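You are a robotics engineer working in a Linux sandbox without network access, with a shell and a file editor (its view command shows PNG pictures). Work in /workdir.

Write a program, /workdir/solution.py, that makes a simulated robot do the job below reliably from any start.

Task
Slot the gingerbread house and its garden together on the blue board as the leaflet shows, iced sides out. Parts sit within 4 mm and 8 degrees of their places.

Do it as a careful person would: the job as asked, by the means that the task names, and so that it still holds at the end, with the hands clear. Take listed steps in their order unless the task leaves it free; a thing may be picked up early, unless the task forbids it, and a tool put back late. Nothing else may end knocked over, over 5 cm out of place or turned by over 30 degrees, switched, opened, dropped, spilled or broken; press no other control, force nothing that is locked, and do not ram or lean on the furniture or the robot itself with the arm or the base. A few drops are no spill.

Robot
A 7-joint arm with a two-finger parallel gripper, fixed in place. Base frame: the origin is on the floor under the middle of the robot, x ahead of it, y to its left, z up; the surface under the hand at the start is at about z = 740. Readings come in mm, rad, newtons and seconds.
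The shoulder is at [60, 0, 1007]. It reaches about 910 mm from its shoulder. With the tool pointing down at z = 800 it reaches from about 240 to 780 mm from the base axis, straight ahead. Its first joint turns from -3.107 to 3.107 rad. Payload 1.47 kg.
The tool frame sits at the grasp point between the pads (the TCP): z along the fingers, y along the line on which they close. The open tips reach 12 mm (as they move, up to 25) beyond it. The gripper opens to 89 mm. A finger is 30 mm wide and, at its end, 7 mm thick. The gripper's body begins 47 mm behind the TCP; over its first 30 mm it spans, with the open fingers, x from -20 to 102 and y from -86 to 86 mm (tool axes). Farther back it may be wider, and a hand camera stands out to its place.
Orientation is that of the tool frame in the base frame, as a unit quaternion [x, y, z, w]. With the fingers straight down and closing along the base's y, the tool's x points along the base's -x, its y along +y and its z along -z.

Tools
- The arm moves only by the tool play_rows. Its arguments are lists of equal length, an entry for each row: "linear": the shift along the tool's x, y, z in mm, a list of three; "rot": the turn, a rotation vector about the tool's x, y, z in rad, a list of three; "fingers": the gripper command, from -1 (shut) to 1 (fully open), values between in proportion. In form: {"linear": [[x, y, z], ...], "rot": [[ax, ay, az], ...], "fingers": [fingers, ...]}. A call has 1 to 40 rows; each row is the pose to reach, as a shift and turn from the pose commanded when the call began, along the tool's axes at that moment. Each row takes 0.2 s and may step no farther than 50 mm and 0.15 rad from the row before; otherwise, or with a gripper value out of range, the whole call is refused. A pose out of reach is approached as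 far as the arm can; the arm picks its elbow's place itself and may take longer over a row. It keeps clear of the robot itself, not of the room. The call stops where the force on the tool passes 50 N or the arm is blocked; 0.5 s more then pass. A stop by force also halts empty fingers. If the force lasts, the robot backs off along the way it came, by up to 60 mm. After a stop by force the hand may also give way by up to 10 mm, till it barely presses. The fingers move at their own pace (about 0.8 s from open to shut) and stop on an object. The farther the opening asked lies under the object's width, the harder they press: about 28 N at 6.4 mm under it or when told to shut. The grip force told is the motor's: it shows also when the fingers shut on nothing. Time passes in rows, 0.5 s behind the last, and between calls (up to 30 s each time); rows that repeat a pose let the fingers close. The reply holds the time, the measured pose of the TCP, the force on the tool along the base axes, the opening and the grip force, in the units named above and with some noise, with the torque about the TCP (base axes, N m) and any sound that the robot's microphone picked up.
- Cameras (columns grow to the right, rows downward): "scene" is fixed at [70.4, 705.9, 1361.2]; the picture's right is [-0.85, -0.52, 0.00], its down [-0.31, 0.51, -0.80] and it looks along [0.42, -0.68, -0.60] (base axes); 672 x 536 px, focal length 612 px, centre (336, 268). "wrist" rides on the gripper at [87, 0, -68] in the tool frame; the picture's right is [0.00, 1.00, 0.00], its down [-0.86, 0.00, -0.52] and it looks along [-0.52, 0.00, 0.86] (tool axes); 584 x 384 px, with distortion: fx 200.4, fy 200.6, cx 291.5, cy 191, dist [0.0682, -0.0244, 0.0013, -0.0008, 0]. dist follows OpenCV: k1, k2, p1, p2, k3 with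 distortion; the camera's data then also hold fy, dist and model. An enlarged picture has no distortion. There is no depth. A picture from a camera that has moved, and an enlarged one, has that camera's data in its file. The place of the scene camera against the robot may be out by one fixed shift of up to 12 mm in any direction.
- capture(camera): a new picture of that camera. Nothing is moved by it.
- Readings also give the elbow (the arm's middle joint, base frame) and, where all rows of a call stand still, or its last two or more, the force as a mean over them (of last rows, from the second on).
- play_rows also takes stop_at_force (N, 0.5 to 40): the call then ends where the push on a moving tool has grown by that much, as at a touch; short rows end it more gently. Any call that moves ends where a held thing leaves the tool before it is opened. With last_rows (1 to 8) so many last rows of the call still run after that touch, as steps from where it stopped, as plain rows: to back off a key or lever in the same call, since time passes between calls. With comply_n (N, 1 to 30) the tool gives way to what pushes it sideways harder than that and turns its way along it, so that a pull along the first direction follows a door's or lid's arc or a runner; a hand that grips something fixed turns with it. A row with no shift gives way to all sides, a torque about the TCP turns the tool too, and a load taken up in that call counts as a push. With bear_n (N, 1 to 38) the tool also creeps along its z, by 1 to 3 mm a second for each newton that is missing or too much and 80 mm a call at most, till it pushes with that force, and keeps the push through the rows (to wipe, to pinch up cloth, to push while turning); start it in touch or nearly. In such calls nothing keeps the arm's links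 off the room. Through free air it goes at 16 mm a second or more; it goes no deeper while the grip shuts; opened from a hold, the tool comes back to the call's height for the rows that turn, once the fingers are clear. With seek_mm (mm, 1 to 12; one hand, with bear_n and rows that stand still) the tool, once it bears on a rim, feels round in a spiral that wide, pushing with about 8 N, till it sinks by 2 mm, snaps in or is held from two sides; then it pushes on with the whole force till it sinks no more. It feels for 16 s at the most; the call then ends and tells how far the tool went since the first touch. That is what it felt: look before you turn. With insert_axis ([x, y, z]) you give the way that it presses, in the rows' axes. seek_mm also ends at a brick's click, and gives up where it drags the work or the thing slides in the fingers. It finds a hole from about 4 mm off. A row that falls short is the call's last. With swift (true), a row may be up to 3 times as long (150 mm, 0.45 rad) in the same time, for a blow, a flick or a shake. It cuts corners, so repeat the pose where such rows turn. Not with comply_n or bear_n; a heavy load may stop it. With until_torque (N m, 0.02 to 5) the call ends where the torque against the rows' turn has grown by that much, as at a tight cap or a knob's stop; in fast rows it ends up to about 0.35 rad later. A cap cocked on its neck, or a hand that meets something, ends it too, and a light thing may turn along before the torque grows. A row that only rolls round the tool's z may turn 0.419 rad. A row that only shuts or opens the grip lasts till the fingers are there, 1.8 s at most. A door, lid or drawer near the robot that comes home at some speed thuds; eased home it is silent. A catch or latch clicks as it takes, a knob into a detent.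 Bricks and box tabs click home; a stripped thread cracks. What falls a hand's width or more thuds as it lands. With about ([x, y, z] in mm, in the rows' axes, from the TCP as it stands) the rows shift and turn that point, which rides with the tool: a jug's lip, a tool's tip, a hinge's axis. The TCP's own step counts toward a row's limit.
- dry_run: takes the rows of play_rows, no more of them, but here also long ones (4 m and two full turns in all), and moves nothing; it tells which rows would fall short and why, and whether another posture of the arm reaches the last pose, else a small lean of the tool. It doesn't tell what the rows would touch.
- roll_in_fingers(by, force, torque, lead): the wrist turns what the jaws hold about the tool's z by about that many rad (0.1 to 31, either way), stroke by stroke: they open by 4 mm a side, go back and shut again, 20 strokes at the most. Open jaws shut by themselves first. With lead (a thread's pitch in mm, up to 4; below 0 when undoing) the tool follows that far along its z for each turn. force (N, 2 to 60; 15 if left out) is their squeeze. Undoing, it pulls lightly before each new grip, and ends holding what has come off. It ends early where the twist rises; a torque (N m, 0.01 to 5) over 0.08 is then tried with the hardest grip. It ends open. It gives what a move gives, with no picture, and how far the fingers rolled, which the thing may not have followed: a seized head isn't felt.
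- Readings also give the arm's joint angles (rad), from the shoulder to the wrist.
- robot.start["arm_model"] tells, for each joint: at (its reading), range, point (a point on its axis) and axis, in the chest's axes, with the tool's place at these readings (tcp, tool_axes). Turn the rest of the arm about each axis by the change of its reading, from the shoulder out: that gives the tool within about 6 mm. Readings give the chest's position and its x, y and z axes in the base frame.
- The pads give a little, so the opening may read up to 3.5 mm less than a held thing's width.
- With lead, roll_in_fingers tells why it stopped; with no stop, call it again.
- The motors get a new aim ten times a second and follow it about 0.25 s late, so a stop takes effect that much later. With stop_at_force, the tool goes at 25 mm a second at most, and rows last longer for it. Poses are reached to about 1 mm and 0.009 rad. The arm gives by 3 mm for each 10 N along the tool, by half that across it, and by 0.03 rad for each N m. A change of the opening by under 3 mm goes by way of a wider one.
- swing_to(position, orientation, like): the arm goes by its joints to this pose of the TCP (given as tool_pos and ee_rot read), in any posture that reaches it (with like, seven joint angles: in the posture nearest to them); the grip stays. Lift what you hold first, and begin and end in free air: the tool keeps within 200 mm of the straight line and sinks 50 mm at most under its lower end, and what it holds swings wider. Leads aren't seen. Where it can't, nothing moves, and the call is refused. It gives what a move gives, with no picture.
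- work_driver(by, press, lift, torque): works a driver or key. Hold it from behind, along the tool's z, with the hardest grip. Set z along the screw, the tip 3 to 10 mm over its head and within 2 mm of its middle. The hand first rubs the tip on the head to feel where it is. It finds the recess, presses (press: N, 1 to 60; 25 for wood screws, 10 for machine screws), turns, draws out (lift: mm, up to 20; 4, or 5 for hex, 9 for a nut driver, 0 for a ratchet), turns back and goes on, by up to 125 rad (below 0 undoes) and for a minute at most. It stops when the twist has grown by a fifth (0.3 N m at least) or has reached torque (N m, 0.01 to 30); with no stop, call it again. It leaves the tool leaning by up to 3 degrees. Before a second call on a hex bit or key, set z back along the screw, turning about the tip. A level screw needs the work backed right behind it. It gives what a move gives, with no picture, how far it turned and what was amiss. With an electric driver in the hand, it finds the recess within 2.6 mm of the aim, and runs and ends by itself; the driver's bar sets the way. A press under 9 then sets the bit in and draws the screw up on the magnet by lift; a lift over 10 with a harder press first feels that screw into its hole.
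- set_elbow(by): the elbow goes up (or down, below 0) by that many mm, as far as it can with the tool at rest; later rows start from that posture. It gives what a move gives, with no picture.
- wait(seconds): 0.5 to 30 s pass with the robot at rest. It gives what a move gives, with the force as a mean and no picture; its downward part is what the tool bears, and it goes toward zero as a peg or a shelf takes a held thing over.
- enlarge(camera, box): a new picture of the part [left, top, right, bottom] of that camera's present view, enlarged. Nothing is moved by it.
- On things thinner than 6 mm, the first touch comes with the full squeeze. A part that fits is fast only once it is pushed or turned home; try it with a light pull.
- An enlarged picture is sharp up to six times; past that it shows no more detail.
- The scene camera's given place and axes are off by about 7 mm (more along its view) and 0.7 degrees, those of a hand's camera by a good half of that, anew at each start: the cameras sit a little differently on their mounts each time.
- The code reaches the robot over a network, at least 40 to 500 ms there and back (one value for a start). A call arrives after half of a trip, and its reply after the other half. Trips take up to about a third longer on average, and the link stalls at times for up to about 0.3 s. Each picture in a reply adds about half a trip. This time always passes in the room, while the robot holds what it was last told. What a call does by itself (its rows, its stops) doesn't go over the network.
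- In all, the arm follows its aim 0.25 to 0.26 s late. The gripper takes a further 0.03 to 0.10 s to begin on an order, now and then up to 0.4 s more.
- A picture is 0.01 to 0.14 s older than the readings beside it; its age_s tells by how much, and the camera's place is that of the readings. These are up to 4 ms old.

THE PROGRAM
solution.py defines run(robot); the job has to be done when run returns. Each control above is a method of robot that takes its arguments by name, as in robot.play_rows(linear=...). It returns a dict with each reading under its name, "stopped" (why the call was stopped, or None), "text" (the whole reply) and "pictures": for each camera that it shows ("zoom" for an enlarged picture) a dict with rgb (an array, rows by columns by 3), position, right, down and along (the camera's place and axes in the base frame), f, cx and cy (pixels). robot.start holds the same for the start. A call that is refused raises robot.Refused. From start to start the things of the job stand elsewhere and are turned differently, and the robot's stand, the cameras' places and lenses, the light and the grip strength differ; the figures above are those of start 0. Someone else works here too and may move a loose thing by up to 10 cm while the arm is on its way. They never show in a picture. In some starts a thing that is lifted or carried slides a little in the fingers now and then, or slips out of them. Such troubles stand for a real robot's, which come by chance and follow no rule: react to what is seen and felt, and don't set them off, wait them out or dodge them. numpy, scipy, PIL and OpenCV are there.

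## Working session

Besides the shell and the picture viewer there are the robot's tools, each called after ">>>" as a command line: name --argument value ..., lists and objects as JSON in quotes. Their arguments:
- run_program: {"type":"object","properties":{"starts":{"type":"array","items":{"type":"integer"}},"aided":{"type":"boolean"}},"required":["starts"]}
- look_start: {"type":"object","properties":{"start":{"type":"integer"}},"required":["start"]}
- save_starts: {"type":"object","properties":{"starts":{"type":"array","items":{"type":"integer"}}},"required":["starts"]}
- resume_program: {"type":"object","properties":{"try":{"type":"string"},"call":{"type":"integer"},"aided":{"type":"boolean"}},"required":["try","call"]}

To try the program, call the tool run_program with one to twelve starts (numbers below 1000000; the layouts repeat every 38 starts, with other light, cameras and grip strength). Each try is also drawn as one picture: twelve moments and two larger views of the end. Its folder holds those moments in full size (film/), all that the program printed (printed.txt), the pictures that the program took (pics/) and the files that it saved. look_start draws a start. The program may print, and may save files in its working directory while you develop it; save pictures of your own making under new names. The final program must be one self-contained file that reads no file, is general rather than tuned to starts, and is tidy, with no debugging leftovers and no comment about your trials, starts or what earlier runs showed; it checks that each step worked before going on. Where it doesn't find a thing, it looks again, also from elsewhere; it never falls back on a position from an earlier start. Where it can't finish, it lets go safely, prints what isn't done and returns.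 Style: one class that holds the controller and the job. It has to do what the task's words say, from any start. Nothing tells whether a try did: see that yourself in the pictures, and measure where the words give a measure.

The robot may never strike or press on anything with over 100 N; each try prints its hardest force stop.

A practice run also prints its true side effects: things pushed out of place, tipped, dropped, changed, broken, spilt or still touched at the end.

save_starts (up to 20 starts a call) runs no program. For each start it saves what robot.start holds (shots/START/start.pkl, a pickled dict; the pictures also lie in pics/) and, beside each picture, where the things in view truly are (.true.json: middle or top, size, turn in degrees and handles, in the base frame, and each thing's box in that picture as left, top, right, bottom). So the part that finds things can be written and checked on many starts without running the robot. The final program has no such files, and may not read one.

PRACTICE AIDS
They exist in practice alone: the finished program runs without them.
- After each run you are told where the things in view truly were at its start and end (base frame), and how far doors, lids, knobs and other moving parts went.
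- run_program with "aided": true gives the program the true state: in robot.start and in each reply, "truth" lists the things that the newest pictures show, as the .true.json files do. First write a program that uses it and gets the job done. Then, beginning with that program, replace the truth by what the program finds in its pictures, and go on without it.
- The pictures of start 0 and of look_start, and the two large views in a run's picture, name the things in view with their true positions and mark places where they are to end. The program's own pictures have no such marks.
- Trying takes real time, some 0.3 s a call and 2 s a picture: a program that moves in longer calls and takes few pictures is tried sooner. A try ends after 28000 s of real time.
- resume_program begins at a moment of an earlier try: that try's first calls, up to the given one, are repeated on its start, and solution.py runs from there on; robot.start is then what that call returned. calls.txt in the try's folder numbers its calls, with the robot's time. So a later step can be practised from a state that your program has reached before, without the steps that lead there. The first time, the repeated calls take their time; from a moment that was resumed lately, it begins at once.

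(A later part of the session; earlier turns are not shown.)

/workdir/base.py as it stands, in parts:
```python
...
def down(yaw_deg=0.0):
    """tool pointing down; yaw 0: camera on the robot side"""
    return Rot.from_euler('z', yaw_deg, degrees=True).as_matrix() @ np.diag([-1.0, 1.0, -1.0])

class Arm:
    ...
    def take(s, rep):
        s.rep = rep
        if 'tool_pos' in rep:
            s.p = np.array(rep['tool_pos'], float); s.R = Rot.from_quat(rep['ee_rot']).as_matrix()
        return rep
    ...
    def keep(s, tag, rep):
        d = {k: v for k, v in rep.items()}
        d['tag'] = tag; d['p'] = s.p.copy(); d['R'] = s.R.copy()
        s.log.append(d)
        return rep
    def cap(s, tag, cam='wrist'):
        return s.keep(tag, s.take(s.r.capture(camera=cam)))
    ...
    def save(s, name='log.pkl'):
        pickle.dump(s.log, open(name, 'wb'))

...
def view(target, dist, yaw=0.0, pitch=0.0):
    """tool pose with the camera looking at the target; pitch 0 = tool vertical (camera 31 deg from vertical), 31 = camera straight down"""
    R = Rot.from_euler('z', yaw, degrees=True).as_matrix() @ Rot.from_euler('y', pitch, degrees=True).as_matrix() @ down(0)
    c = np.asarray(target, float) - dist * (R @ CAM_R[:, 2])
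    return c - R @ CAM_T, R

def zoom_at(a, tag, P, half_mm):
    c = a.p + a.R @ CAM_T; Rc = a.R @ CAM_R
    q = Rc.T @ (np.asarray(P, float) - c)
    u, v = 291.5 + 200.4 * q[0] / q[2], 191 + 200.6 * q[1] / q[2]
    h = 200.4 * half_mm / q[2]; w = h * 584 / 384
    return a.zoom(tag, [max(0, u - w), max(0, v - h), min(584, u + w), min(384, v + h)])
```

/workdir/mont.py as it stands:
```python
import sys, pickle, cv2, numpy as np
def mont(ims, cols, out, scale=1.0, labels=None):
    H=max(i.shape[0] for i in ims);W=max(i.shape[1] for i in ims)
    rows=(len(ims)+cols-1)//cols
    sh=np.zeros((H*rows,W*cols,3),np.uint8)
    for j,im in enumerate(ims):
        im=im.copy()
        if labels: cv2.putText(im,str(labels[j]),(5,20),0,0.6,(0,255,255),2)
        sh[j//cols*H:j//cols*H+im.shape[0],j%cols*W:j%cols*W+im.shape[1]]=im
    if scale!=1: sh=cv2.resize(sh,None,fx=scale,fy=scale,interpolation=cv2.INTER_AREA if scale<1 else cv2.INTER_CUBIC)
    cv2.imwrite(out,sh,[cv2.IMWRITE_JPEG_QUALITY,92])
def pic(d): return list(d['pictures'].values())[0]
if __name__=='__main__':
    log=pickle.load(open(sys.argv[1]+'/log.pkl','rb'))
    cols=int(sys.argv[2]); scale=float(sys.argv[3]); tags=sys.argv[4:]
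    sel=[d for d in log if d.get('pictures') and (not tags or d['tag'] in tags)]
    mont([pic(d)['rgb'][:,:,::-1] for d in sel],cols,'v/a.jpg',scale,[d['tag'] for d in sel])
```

View /workdir/v/a.jpg

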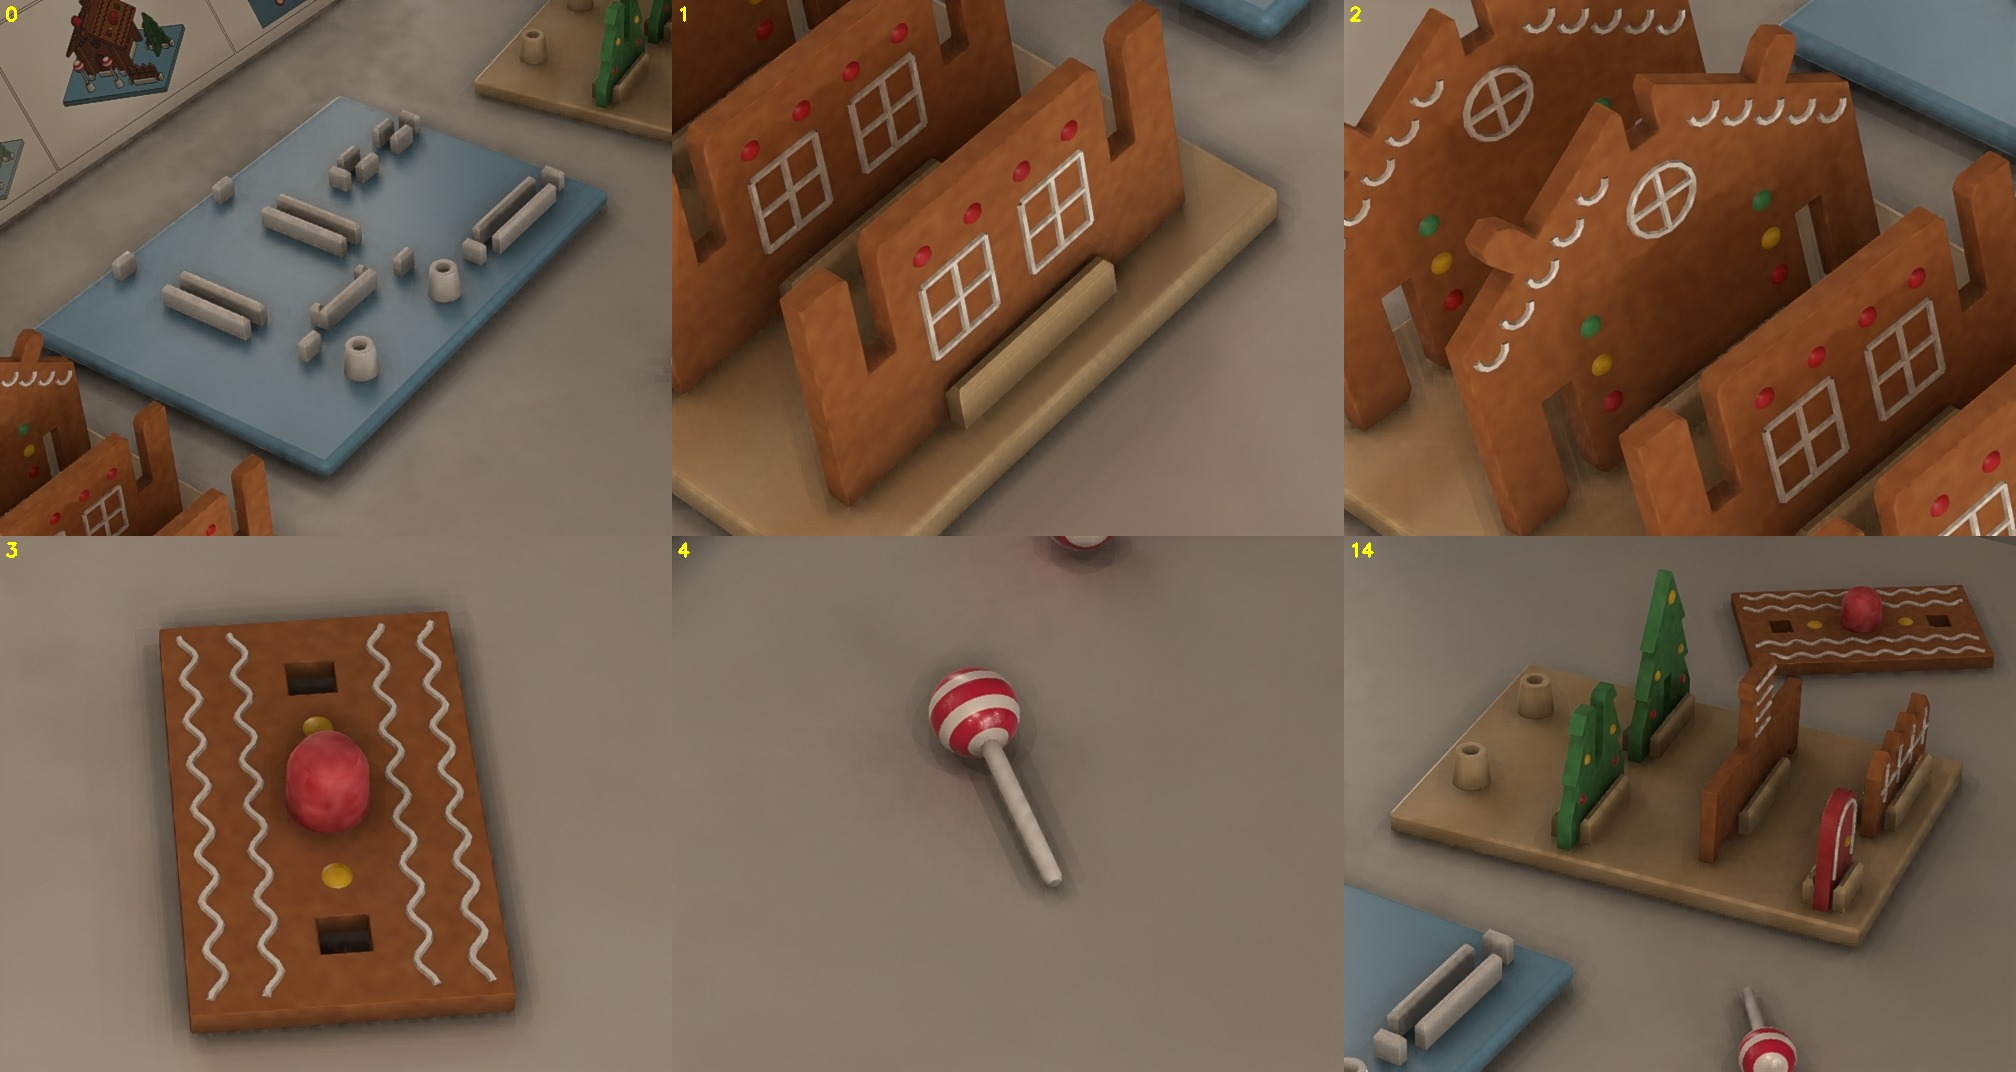

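View /workdir/runs/006_start0/film.png

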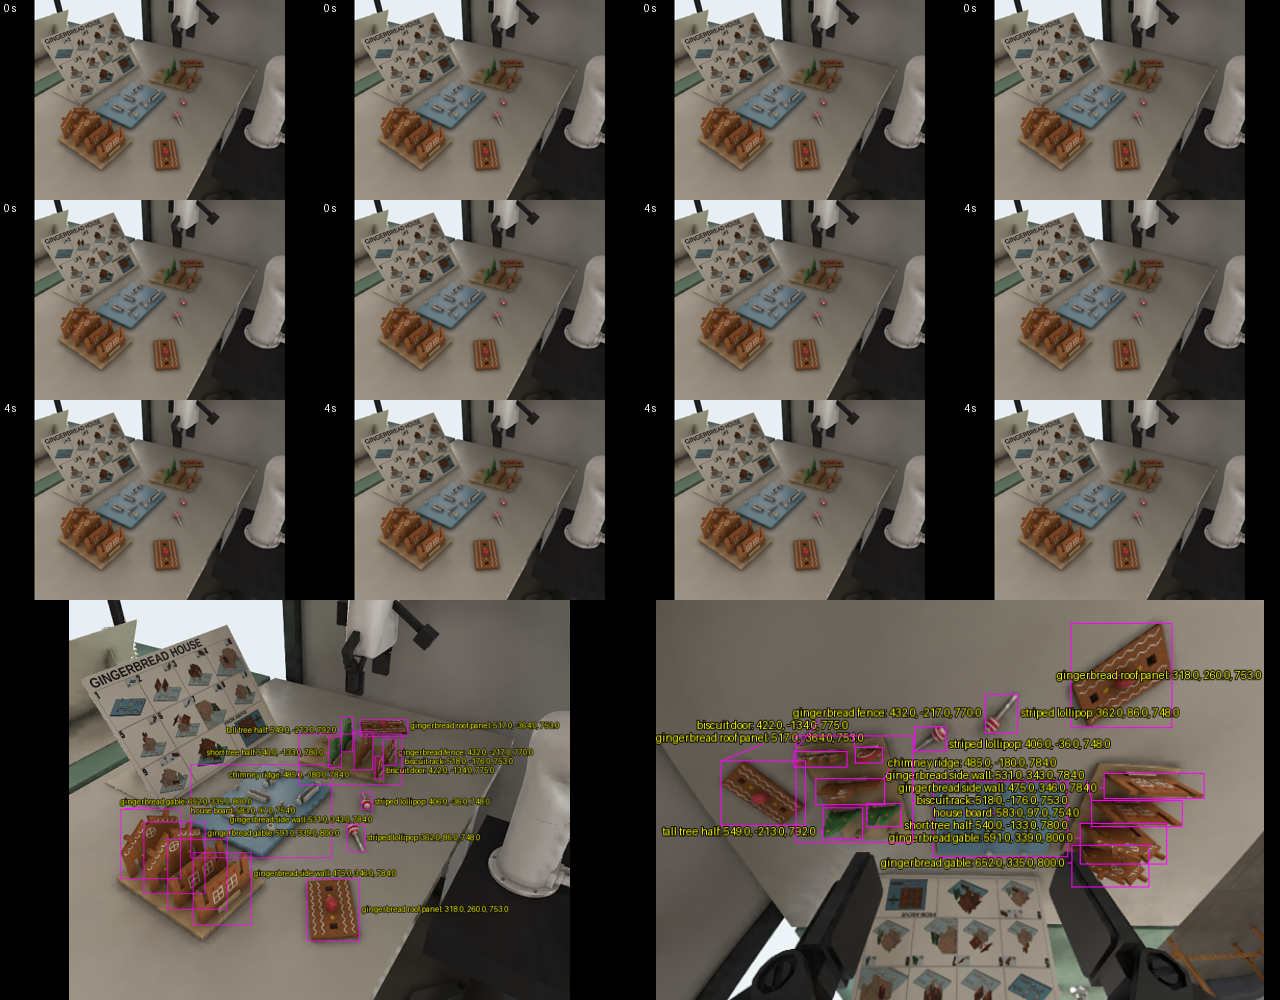

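```bash
cd /workdir; cat >> base.py <<'E'

D0 = np.diag([-1.0, 1.0, -1.0])
def swing_twist(R):
    z = R[:, 2]
    ax = np.cross([0, 0, -1.0], z); s = np.linalg.norm(ax)
    sw = ax / s * np.arctan2(s, -z[2]) if s > 1e-9 else np.zeros(3)
    M = Rot.from_rotvec(-sw).as_matrix() @ R @ D0
    return sw, np.arctan2(M[1, 0], M[0, 0])

def go(a, p, R, f=None, hold=0):
    if f is not None: a.f = f
    p = np.asarray(p, float)
    s0, t0 = swing_twist(a.R); s1, t1 = swing_twist(R)
    j7 = a.rep_j[6]
    dphi = np.arctan2(p[1], p[0] - 60) - np.arctan2(a.p[1], a.p[0] - 60)
    dt = min(((t1 - t0 + np.pi) % (2 * np.pi) - np.pi + k * 2 * np.pi for k in (-1, 0, 1)), key=lambda d: max(0, abs(j7 - d + dphi) - 3.2) * 10 + abs(d) * 0.1)
    n = int(max(1, np.ceil(np.linalg.norm(p - a.p) / 40), np.ceil((abs(dt) + np.linalg.norm(s1 - s0)) / 0.14)))
    p0 = a.p.copy()
    poses = [(p0 + (p - p0) * t, Rot.from_rotvec(s0 + (s1 - s0) * t).as_matrix() @ down(np.degrees(t0 + dt * t))) for t in np.arange(1, n + 1) / n]
    poses += [poses[-1]] * hold
    while poses:
        part, poses = poses[:40], poses[40:]
        a.take(a.r.play_rows(linear=[(a.R.T @ (q - a.p)).tolist() for q, _ in part], rot=[Rot.from_matrix(a.R.T @ Q).as_rotvec().tolist() for _, Q in part], fingers=[a.f] * len(part)))
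        a.rep_j = a.rep['joint angles']
        if a.rep['stopped']: print('STOP', a.rep['stopped']); break
    print('go', p.round(0), 'yaw %.0f' % np.degrees(t0 + dt), 'err', (a.p - p).round(1), np.degrees(Rot.from_matrix(a.R @ R.T).as_rotvec()).round(2), a.rep_j, a.rep['elbow'])
E
cat base.py > solution.py; cat >> solution.py <<'E'

def run(robot):
    a = Arm(robot); a.rep_j = robot.start['joint angles']
    a.keep('start', robot.start)
    B = np.array([540, -50, 755.0])
    Rb = Rot.from_euler('z', -90, degrees=True).as_matrix()
    k = 0
    for yaw, pitch in ((-20, 0), (-90, 0), (-180, 0), (-270, 0), (-340, 25)):
        p, R = view(B, 260, yaw, pitch)
        go(a, p, R, hold=2)
        a.cap(f'b{k}')
        zoom_at(a, f'b{k}z', B, 115)
        for j, off in enumerate(((-65, 20), (-40, -55), (70, 30), (70, -60), (5, 20))):
            zoom_at(a, f'b{k}z{j}', B + Rb @ [off[0], off[1], 0], 48)
        k += 1
    print(robot.dry_run(linear=[[0,0,50],[-400,0,50]], rot=[[0,0,0],[0,0,1.0]], fingers=[1,1]))
    a.save()
E
```

```text
(no output)
```

>>> run_program --starts '[4]'

```text
start 4: the program ran to its end; ended at 22 s after 41 calls; force stops 0; side effects: none; picture: runs/007_start4/film.png
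truly, at the start (base frame, mm): house board middle [540.0, -50.0, 754.0], turned -90.0 degrees; gingerbread side wall middle [474.0, 195.0, 784.0], turned -72.0 degrees; gingerbread gable middle [585.0, 231.0, 800.0], turned -72.0 degrees; gingerbread roof panel middle [366.0, 235.0, 753.0], turned 2.0 degrees; striped lollipop middle [393.0, -74.0, 748.0], turned -78.0 degrees; gingerbread side wall middle [528.0, 212.0, 784.0], turned -72.0 degrees; gingerbread gable middle [643.0, 250.0, 800.0], turned -72.0 degrees; gingerbread roof panel middle [522.0, -531.0, 753.0], turned 101.0 degrees; striped lollipop middle [685.0, -187.0, 748.0], turned 151.0 degrees; chimney ridge middle [521.0, -283.0, 784.0], turned -93.0 degrees; biscuit door middle [467.0, -227.0, 775.0], turned -93.0 degrees; gingerbread fence middle [462.0, -310.0, 770.0], turned -93.0 degrees; short tree half middle [583.0, -247.0, 780.0], turned -93.0 degrees; tall tree half middle [578.0, -327.0, 792.0], turned -93.0 degrees; biscuit rack middle [559.0, 222.0, 751.0], turned -72.0 degrees
truly, at the end (base frame, mm): house board middle [540.0, -50.0, 754.0], turned -90.0 degrees; gingerbread side wall middle [474.0, 195.0, 784.0], turned -72.0 degrees; gingerbread gable middle [585.0, 231.0, 800.0], turned -72.0 degrees; gingerbread roof panel middle [366.0, 235.0, 753.0], turned 2.0 degrees; striped lollipop middle [393.0, -74.0, 748.0], turned -78.0 degrees; gingerbread side wall middle [528.0, 212.0, 784.0], turned -72.0 degrees; gingerbread gable middle [643.0, 250.0, 800.0], turned -72.0 degrees; gingerbread roof panel middle [522.0, -531.0, 753.0], turned 101.0 degrees; striped lollipop middle [685.0, -187.0, 748.0], turned 151.0 degrees; chimney ridge middle [521.0, -283.0, 784.0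], turned -93.0 degrees; biscuit door middle [467.0, -227.0, 775.0], turned -93.0 degrees; gingerbread fence middle [462.0, -310.0, 770.0], turned -93.0 degrees; short tree half middle [583.0, -247.0, 780.0], turned -93.0 degrees; tall tree half middle [578.0, -327.0, 792.0], turned -93.0 degrees; biscuit rack middle [554.0, -285.0, 753.0], turned -93.0 degrees; leaflet middle [855.0, -26.0, 873.0], turned -84.0 degrees
go [495. -34. 909.] yaw -20 err [-0.1 -0.1  0.6] [ 0.07 -0.25  0.19] [0.365, -0.049, -0.438, 2.264, -0.026, 0.916, -2.854] [100.3, -8.2, 1303.0]
go [540.  -2. 909.] yaw -90 err [-0.1 -0.2 -1. ] [-0.    0.16 -0.16] [0.386, 0.11, -0.401, 2.096, 0.054, 0.949, -1.613] [140.2, 9.3, 1293.9]
go [588. -50. 909.] yaw -180 err [ 0.6  0.7 -0.4] [-0.    0.23 -0.  ] [0.45, 0.307, -0.599, 1.881, 0.201, 1.016, -0.234] [188.7, 29.6, 1271.7]
go [540. -98. 909.] yaw 90 err [-0.6 -0.9  0.5] [ 0.16 -0.32 -0.16] [0.59, 0.178, -0.827, 2.063, 0.166, 0.958, 1.246] [153.8, 17.0, 1291.6]
go [561. -42. 915.] yaw 20 err [ 0.4  1.  -0.5] [-0.22  0.07  0.34] [0.668, 0.7, -0.942, 1.494, 0.3, 1.588, 2.482] [251.8, 94.6, 1210.0]
{'stopped': None, 'text': 'would fall short: row 2 (row 2: joint 7 at its end (1 is at the shoulder); short by 240.0 mm and 0.611 rad; no clear posture reaches the last pose from here)', 'would fall short': 'row 2 (row 2: joint 7 at its end (1 is at the shoulder); short by 240.0 mm and 0.611 rad; no clear posture reaches the last pose from here)', 'pictures': {}}
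```

```bash
cd /workdir; python3 mont.py runs/007_start4 3 1 b0 b0z b4z b4z0 b4z1 b4z2 b4z3 b2z1 b1z0
```

```text
(no output)
```

View /workdir/v/a.jpg

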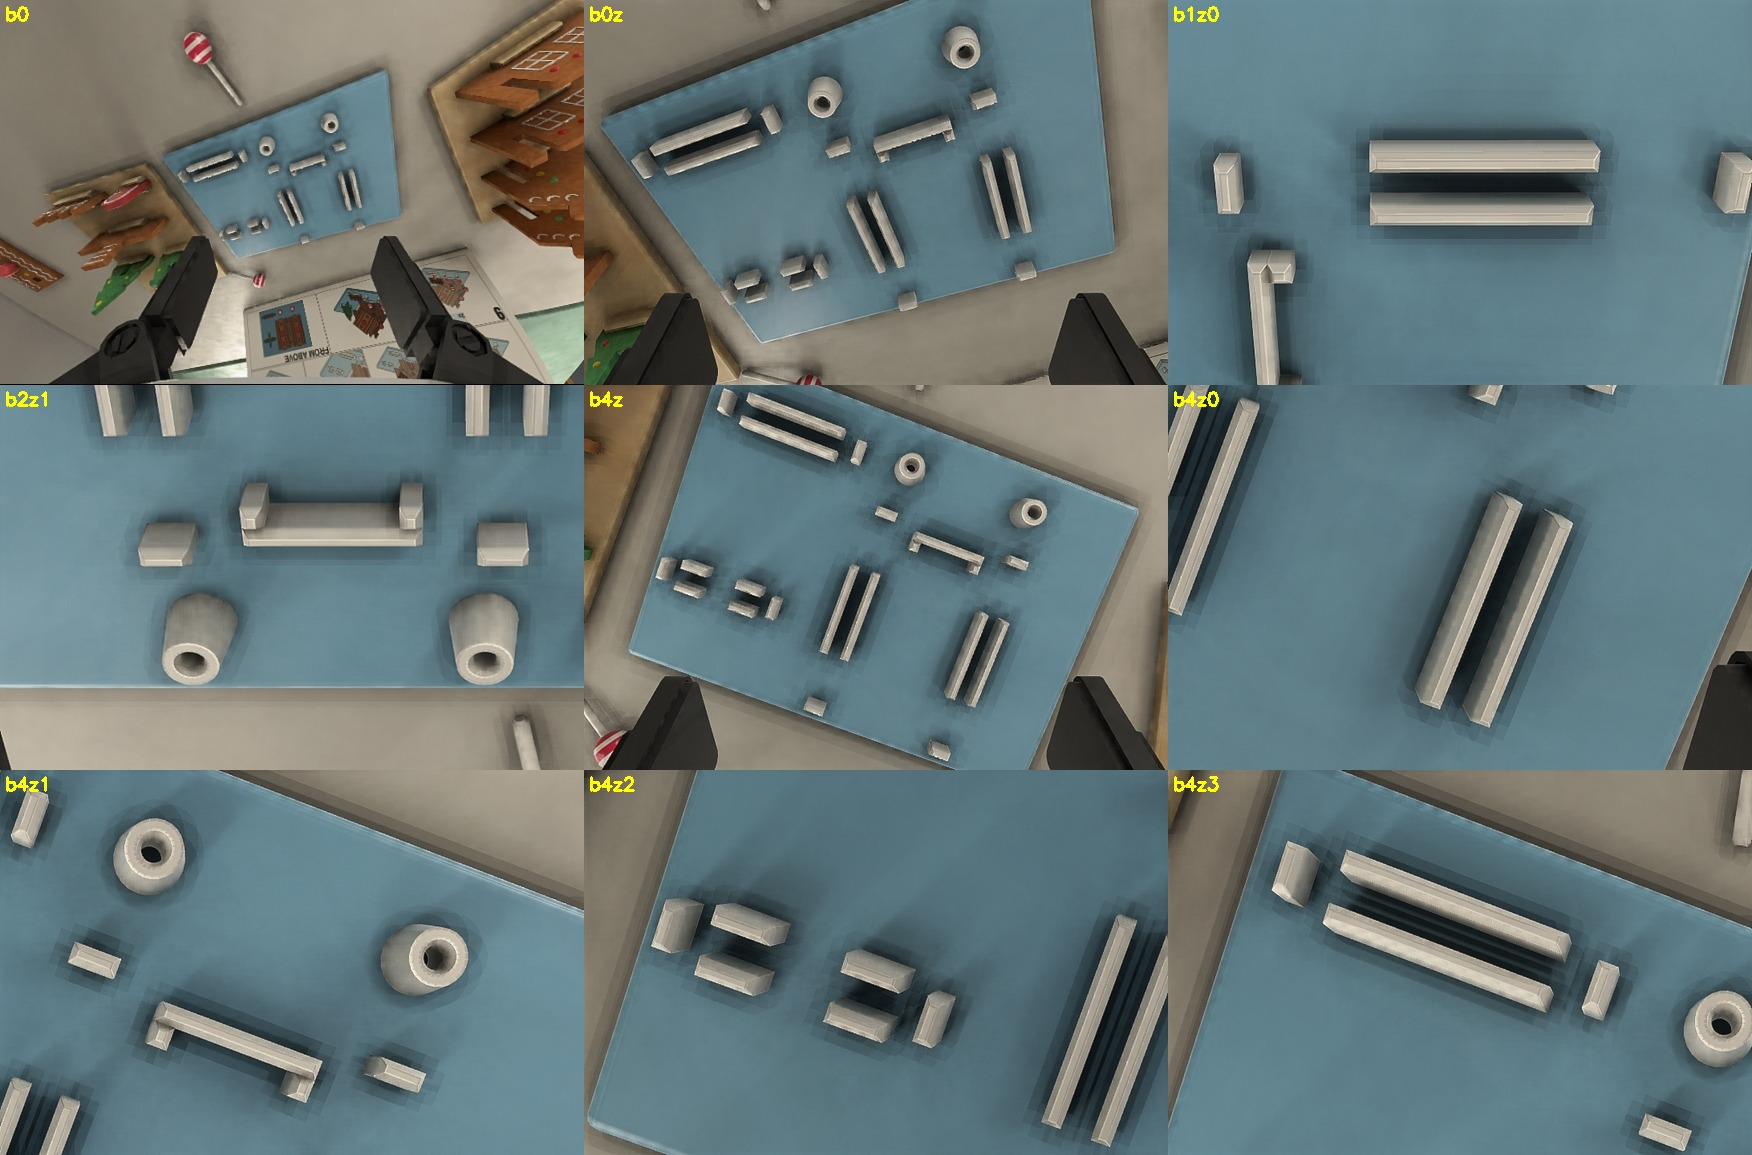

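```bash
cd /workdir; cat base.py > solution.py; cat >> solution.py <<'E'

def run(robot):
    a = Arm(robot); a.rep_j = robot.start['joint angles']
    a.keep('start', robot.start)
    def shot(tag, P, dist, yaw, pitch, halves):
        p, R = view(P, dist, yaw, pitch)
        if np.linalg.norm(p - a.p) > 100:
            go(a, [a.p[0], a.p[1], max(a.p[2], 950)], a.R)
            go(a, [p[0], p[1], max(p[2], 950)], R)
        go(a, p, R, hold=2)
        for i, (Q, h) in enumerate(halves):
            zoom_at(a, f'{tag}{i}', Q, h)
    W1, W2, G1, G2 = [474, 195, 784], [528, 212, 784], [585, 231, 800], [643, 250, 800]
    shot('roofa', [366, 235, 747], 220, -20, 25, [([366, 235, 747], 70)])
    shot('wf', W1, 230, 18, -25, [(W1, 48), (G1, 60)])
    shot('gf', [585, 231, 815], 260, 18, -5, [(G1, 55), (G2, 55)])
    shot('ws', W2, 260, -40, -5, [(W1, 60), (G1, 70)])
    shot('roofb', [366, 235, 747], 200, -90, 0, [([366, 235, 747], 65), ([366, 235, 755], 30)])
    shot('gb', G2, 240, -162, 0, [(G2, 55), (G1, 70)])
    shot('roofc', [366, 235, 747], 200, -270, -10, [([366, 235, 747], 65), ([366, 235, 755], 30)])
    Ri, Do, Fe, St, Tt = [521, -283, 784], [467, -227, 775], [462, -310, 770], [583, -247, 780], [578, -327, 792]
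    shot('sb', [560, -285, 790], 260, -183, 0, [(St, 40), (Tt, 48), (Ri, 50), (Do, 35), (Fe, 35)])
    shot('sf', [520, -283, 790], 240, -363, -20, [(St, 40), (Tt, 48), (Ri, 50), (Do, 35), (Fe, 35), (Ri, 110)])
    shot('st', [550, -283, 770], 280, -340, 25, [([550, -283, 770], 120)])
    shot('lol', [393, -74, 748], 200, -350, 10, [([393, -74, 748], 40)])
    shot('lolb', [393, -74, 748], 200, -270, 0, [([393, -74, 748], 40)])
    a.save()
E
```

```text
(no output)
```

>>> run_program --starts '[4]' --aided true

```text
start 4: the program ran to its end; ended at 77 s after 59 calls; force stops 0; side effects: none; picture: runs/008_start4/film.png
truly, at the start (base frame, mm): house board middle [540.0, -50.0, 754.0], turned -90.0 degrees; gingerbread side wall middle [474.0, 195.0, 784.0], turned -72.0 degrees; gingerbread gable middle [585.0, 231.0, 800.0], turned -72.0 degrees; gingerbread roof panel middle [366.0, 235.0, 753.0], turned 2.0 degrees; striped lollipop middle [393.0, -74.0, 748.0], turned -78.0 degrees; gingerbread side wall middle [528.0, 212.0, 784.0], turned -72.0 degrees; gingerbread gable middle [643.0, 250.0, 800.0], turned -72.0 degrees; gingerbread roof panel middle [522.0, -531.0, 753.0], turned 101.0 degrees; striped lollipop middle [685.0, -187.0, 748.0], turned 151.0 degrees; chimney ridge middle [521.0, -283.0, 784.0], turned -93.0 degrees; biscuit door middle [467.0, -227.0, 775.0], turned -93.0 degrees; gingerbread fence middle [462.0, -310.0, 770.0], turned -93.0 degrees; short tree half middle [583.0, -247.0, 780.0], turned -93.0 degrees; tall tree half middle [578.0, -327.0, 792.0], turned -93.0 degrees; biscuit rack middle [559.0, 222.0, 751.0], turned -72.0 degrees
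truly, at the end (base frame, mm): house board middle [540.0, -50.0, 754.0], turned -90.0 degrees; gingerbread side wall middle [474.0, 195.0, 784.0], turned -72.0 degrees; gingerbread gable middle [585.0, 231.0, 800.0], turned -72.0 degrees; gingerbread roof panel middle [366.0, 235.0, 753.0], turned 2.0 degrees; striped lollipop middle [393.0, -74.0, 748.0], turned -78.0 degrees; gingerbread side wall middle [528.0, 212.0, 784.0], turned -72.0 degrees; gingerbread gable middle [643.0, 250.0, 800.0], turned -72.0 degrees; gingerbread roof panel middle [522.0, -531.0, 753.0], turned 101.0 degrees; striped lollipop middle [685.0, -187.0, 748.0], turned 151.0 degrees; chimney ridge middle [521.0, -283.0, 784.0], turned -93.0 degrees; biscuit door middle [467.0, -227.0, 775.0], turned -93.0 degrees; gingerbread fence middle [462.0, -310.0, 770.0], turned -93.0 degrees; short tree half middle [583.0, -247.0, 780.0], turned -93.0 degrees; tall tree half middle [578.0, -327.0, 792.0], turned -93.0 degrees; biscuit rack middle [554.0, -285.0, 753.0], turned -93.0 degrees; biscuit rack middle [559.0, 222.0, 751.0], turned -72.0 degrees
 -0.05] [-2.416, -0.904, 2.429, 0.895, 0.543, 1.499, -0.122] [272.0, 144.6, 1157.0]
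go [678. 262. 937.] yaw -162 err [ 0.6 -0.1 -0.6] [-0.1  -0.13 -0.05] [-2.386, -0.894, 2.419, 0.965, 0.545, 1.445, -0.136] [267.4, 145.0, 1160.8]
go [679. 261. 950.] yaw -162 err [ 0.7 -0.9 -0.3] [0. 0. 0.] [-2.402, -0.897, 2.416, 0.918, 0.546, 1.485, -0.129] [269.9, 145.7, 1160.7]
go [366. 201. 950.] yaw -270 err [-0.2  0.3 -0.2] [0.31 0.08 0.01] [-1.801, 0.565, 2.372, 2.506, -0.29, 0.97, 2.358] [66.9, -129.3, 1276.3]
go [366. 201. 846.] yaw 90 err [ 0.3 -0.6 -0.2] [-0.02 -0.25  0.06] [-1.677, 0.333, 2.15, 2.665, -0.227, 0.59, 2.241] [98.0, -74.4, 1292.2]
go [366. 200. 950.] yaw 90 err [-0.2 -0.7  0.4] [ 0.08 -0.08 -0.01] [-1.812, 0.567, 2.382, 2.508, -0.291, 0.972, 2.354] [65.1, -131.0, 1275.4]
go [ 608. -287.  950.] yaw 177 err [-0.1  0.3 -1. ] [0.01 0.34 0.14] [-1.23, 0.96, 1.319, 1.302, -0.918, 1.534, 0.026] [191.5, -214.3, 1163.2]
go [ 608. -287.  944.] yaw 177 err [0.5 0.6 0.4] [-0.12 -0.11 -0.44] [-1.243, 0.96, 1.319, 1.325, -0.922, 1.511, 0.044] [188.6, -218.9, 1165.3]
go [ 608. -287.  950.] yaw 177 err [-0.2 -0.1  0.2] [-0.11  0.   -0.  ] [-1.239, 0.953, 1.321, 1.316, -0.916, 1.52, 0.038] [186.2, -214.8, 1167.0]
go [ 438. -279.  950.] yaw -3 err [ 0.3 -0.2  0.1] [ 0.06 -0.17 -0.01] [-2.601, 0.436, 1.95, 2.354, -0.319, 0.681, 2.738] [-4.9, -95.4, 1283.8]
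go [ 438. -279.  906.] yaw -3 err [-0.6 -0.1 -0.1] [0.14 0.07 0.23] [-2.473, 0.372, 1.78, 2.414, -0.283, 0.546, 2.684] [13.8, -100.9, 1283.7]
go [ 438. -279.  950.] yaw -3 err [0.1 0.  0.3] [-0.12 -0.11 -0.02] [-2.604, 0.433, 1.953, 2.353, -0.314, 0.688, 2.731] [-3.9, -93.8, 1281.9]
go [ 569. -276.  950.] yaw 20 err [ 0.5  0.8 -0.3] [-0.1   0.07 -0.17] [-0.794, 0.845, 0.812, 1.044, -0.775, 1.852, 2.667] [257.0, -146.3, 1174.5]
go [ 569. -276.  950.] yaw 20 err [-0.9 -1.  -0.3] [-0.09 -0.02  0.32] [-0.803, 0.838, 0.813, 1.056, -0.775, 1.845, 2.658] [255.0, -146.9, 1177.5]
go [ 568. -277.  950.] yaw 20 err [-0.1  0.1  0.7] [0. 0. 0.] [-0.801, 0.838, 0.813, 1.052, -0.775, 1.848, 2.656] [255.4, -145.7, 1178.7]
go [395. -74. 950.] yaw 10 err [1.2 0.  1.2] [0.19 0.04 0.12] [-1.278, -0.52, 0.969, 2.332, 0.342, 1.299, 2.436] [64.2, 127.4, 1277.5]
go [395. -74. 852.] yaw 10 err [-0.8 -0.4 -0.8] [ 0.05  0.14 -0.1 ] [-1.414, -0.351, 1.22, 2.501, 0.318, 0.958, 2.517] [94.2, 90.5, 1290.8]
go [393. -91. 851.] yaw 90 err [-0.2  0.4  0.9] [ 0.08  0.08 -0.16] [-1.011, -0.311, 0.763, 2.639, 0.314, 0.757, 1.066] [59.2, 64.2, 1299.2]
```

```bash
cd /workdir; python3 mont.py runs/008_start4 4 0.85 roofa0 roofc1 wf0 gf0 gb0 sb0 sb1 sb2 sb3 sb4 sf0 sf1 sf2 sf3 sf4 st0; head -30 runs/008_start4/printed.txt
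```

```text
go [ 366.  282. 1079.] yaw 0 err [-0.1  0.   0. ] [0. 0. 0.] [0.716, -0.213, 0.026, 1.946, 0.005, 1.407, -2.402] [49.2, -5.1, 1304.0]
go [391. 226. 950.] yaw -20 err [-0.1 -0.7  0. ] [ 0.16  0.19 -0.2 ] [0.574, 0.03, -0.154, 2.053, 0.312, 1.395, -2.477] [113.1, 27.1, 1299.8]
go [391. 226. 867.] yaw -20 err [ 0.8  1.8 -0.5] [-0.01 -0.26 -0.06] [0.571, 0.143, -0.133, 2.166, 0.349, 1.173, -2.548] [140.3, 44.9, 1291.5]
go [395. 169. 887.] yaw -342 err [-0.2  0.7  0.1] [ 0.07 -0.16  0.41] [0.003, -0.489, 0.614, 2.862, 0.527, 0.297, 2.967] [-38.6, 29.8, 1284.7]
go [394. 170. 950.] yaw 18 err [-1.1  0.1  0.2] [0. 0. 0.] [-0.093, -0.712, 0.628, 2.765, 0.581, 0.604, 2.901] [-94.7, 45.2, 1257.1]
go [527. 212. 965.] yaw 18 err [1.5 0.4 0.4] [ 0.09  0.37 -0.25] [-1.501, -0.311, 1.817, 1.948, 0.347, 1.058, 3.009] [103.0, 104.8, 1280.8]
go [527. 212. 965.] yaw 18 err [-0.4 -0.8 -0.5] [-0.06 -0.23  0.07] [-1.457, -0.316, 1.775, 1.967, 0.356, 1.042, 2.997] [98.3, 107.6, 1281.6]
go [481. 251. 934.] yaw 320 err [ 0.2 -0.1  0.3] [ 0.12 -0.29  0.1 ] [-1.805, -0.112, 2.353, 2.056, -0.005, 0.974, -1.89] [112.5, 59.1, 1294.9]
go [482. 251. 950.] yaw -40 err [-0.5  0.  -0.6] [0. 0. 0.] [-1.789, -0.086, 2.34, 2.032, -0.026, 1.018, -1.878] [112.5, 53.8, 1297.5]
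go [366. 252. 950.] yaw -90 err [0.5 0.5 1.3] [-0.08 -0.08 -0.16] [-1.789, 0.278, 2.52, 2.32, -0.187, 1.056, -0.726] [79.5, -44.3, 1300.5]
go [366. 252. 850.] yaw -90 err [ 0.2 -1.  -0.5] [-0.16 -0.   -0.16] [-1.778, 0.073, 2.464, 2.477, -0.07, 0.726, -0.829] [96.5, 13.2, 1302.4]
go [366. 251. 950.] yaw -90 err [-1.6 -0.2  0.3] [ 0.16 -0.16  0.16] [-1.822, 0.283, 2.55, 2.334, -0.182, 1.051, -0.733] [78.6, -47.9, 1300.3]
go [678. 262. 950.] yaw -162 err [ 0.7  0.9 -1.3] [-0.07  0.45 -0.05] [-2.416, -0.904, 2.429, 0.895, 0.543, 1.499, -0.122] [272.0, 144.6, 1157.0]
go [678. 262. 937.] yaw -162 err [ 0.6 -0.1 -0.6] [-0.1  -0.13 -0.05] [-2.386, -0.894, 2.419, 0.965, 0.545, 1.445, -0.136] [267.4, 145.0, 1160.8]
go [679. 261. 950.] yaw -162 err [ 0.7 -0.9 -0.3] [0. 0. 0.] [-2.402, -0.897, 2.416, 0.918, 0.546, 1.485, -0.129] [269.9, 145.7, 1160.7]
go [366. 201. 950.] yaw -270 err [-0.2  0.3 -0.2] [0.31 0.08 0.01] [-1.801, 0.565, 2.372, 2.506, -0.29, 0.97, 2.358] [66.9, -129.3, 1276.3]
go [366. 201. 846.] yaw 90 err [ 0.3 -0.6 -0.2] [-0.02 -0.25  0.06] [-1.677, 0.333, 2.15, 2.665, -0.227, 0.59, 2.241] [98.0, -74.4, 1292.2]
go [366. 200. 950.] yaw 90 err [-0.2 -0.7  0.4] [ 0.08 -0.08 -0.01] [-1.812, 0.567, 2.382, 2.508, -0.291, 0.972, 2.354] [65.1, -131.0, 1275.4]
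go [ 608. -287.  950.] yaw 177 err [-0.1  0.3 -1. ] [0.01 0.34 0.14] [-1.23, 0.96, 1.319, 1.302, -0.918, 1.534, 0.026] [191.5, -214.3, 1163.2]
go [ 608. -287.  944.] yaw 177 err [0.5 0.6 0.4] [-0.12 -0.11 -0.44] [-1.243, 0.96, 1.319, 1.325, -0.922, 1.511, 0.044] [188.6, -218.9, 1165.3]
go [ 608. -287.  950.] yaw 177 err [-0.2 -0.1  0.2] [-0.11  0.   -0.  ] [-1.239, 0.953, 1.321, 1.316, -0.916, 1.52, 0.038] [186.2, -214.8, 1167.0]
go [ 438. -279.  950.] yaw -3 err [ 0.3 -0.2  0.1] [ 0.06 -0.17 -0.01] [-2.601, 0.436, 1.95, 2.354, -0.319, 0.681, 2.738] [-4.9, -95.4, 1283.8]
go [ 438. -279.  906.] yaw -3 err [-0.6 -0.1 -0.1] [0.14 0.07 0.23] [-2.473, 0.372, 1.78, 2.414, -0.283, 0.546, 2.684] [13.8, -100.9, 1283.7]
go [ 438. -279.  950.] yaw -3 err [0.1 0.  0.3] [-0.12 -0.11 -0.02] [-2.604, 0.433, 1.953, 2.353, -0.314, 0.688, 2.731] [-3.9, -93.8, 1281.9]
go [ 569. -276.  950.] yaw 20 err [ 0.5  0.8 -0.3] [-0.1   0.07 -0.17] [-0.794, 0.845, 0.812, 1.044, -0.775, 1.852, 2.667] [257.0, -146.3, 1174.5]
go [ 569. -276.  950.] yaw 20 err [-0.9 -1.  -0.3] [-0.09 -0.02  0.32] [-0.803, 0.838, 0.813, 1.056, -0.775, 1.845, 2.658] [255.0, -146.9, 1177.5]
go [ 568. -277.  950.] yaw 20 err [-0.1  0.1  0.7] [0. 0. 0.] [-0.801, 0.838, 0.813, 1.052, -0.775, 1.848, 2.656] [255.4, -145.7, 1178.7]
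go [395. -74. 950.] yaw 10 err [1.2 0.  1.2] [0.19 0.04 0.12] [-1.278, -0.52, 0.969, 2.332, 0.342, 1.299, 2.436] [64.2, 127.4, 1277.5]
go [395. -74. 852.] yaw 10 err [-0.8 -0.4 -0.8] [ 0.05  0.14 -0.1 ] [-1.414, -0.351, 1.22, 2.501, 0.318, 0.958, 2.517] [94.2, 90.5, 1290.8]
go [393. -91. 851.] yaw 90 err [-0.2  0.4  0.9] [ 0.08  0.08 -0.16] [-1.011, -0.311, 0.763, 2.639, 0.314, 0.757, 1.066] [59.2, 64.2, 1299.2]
```

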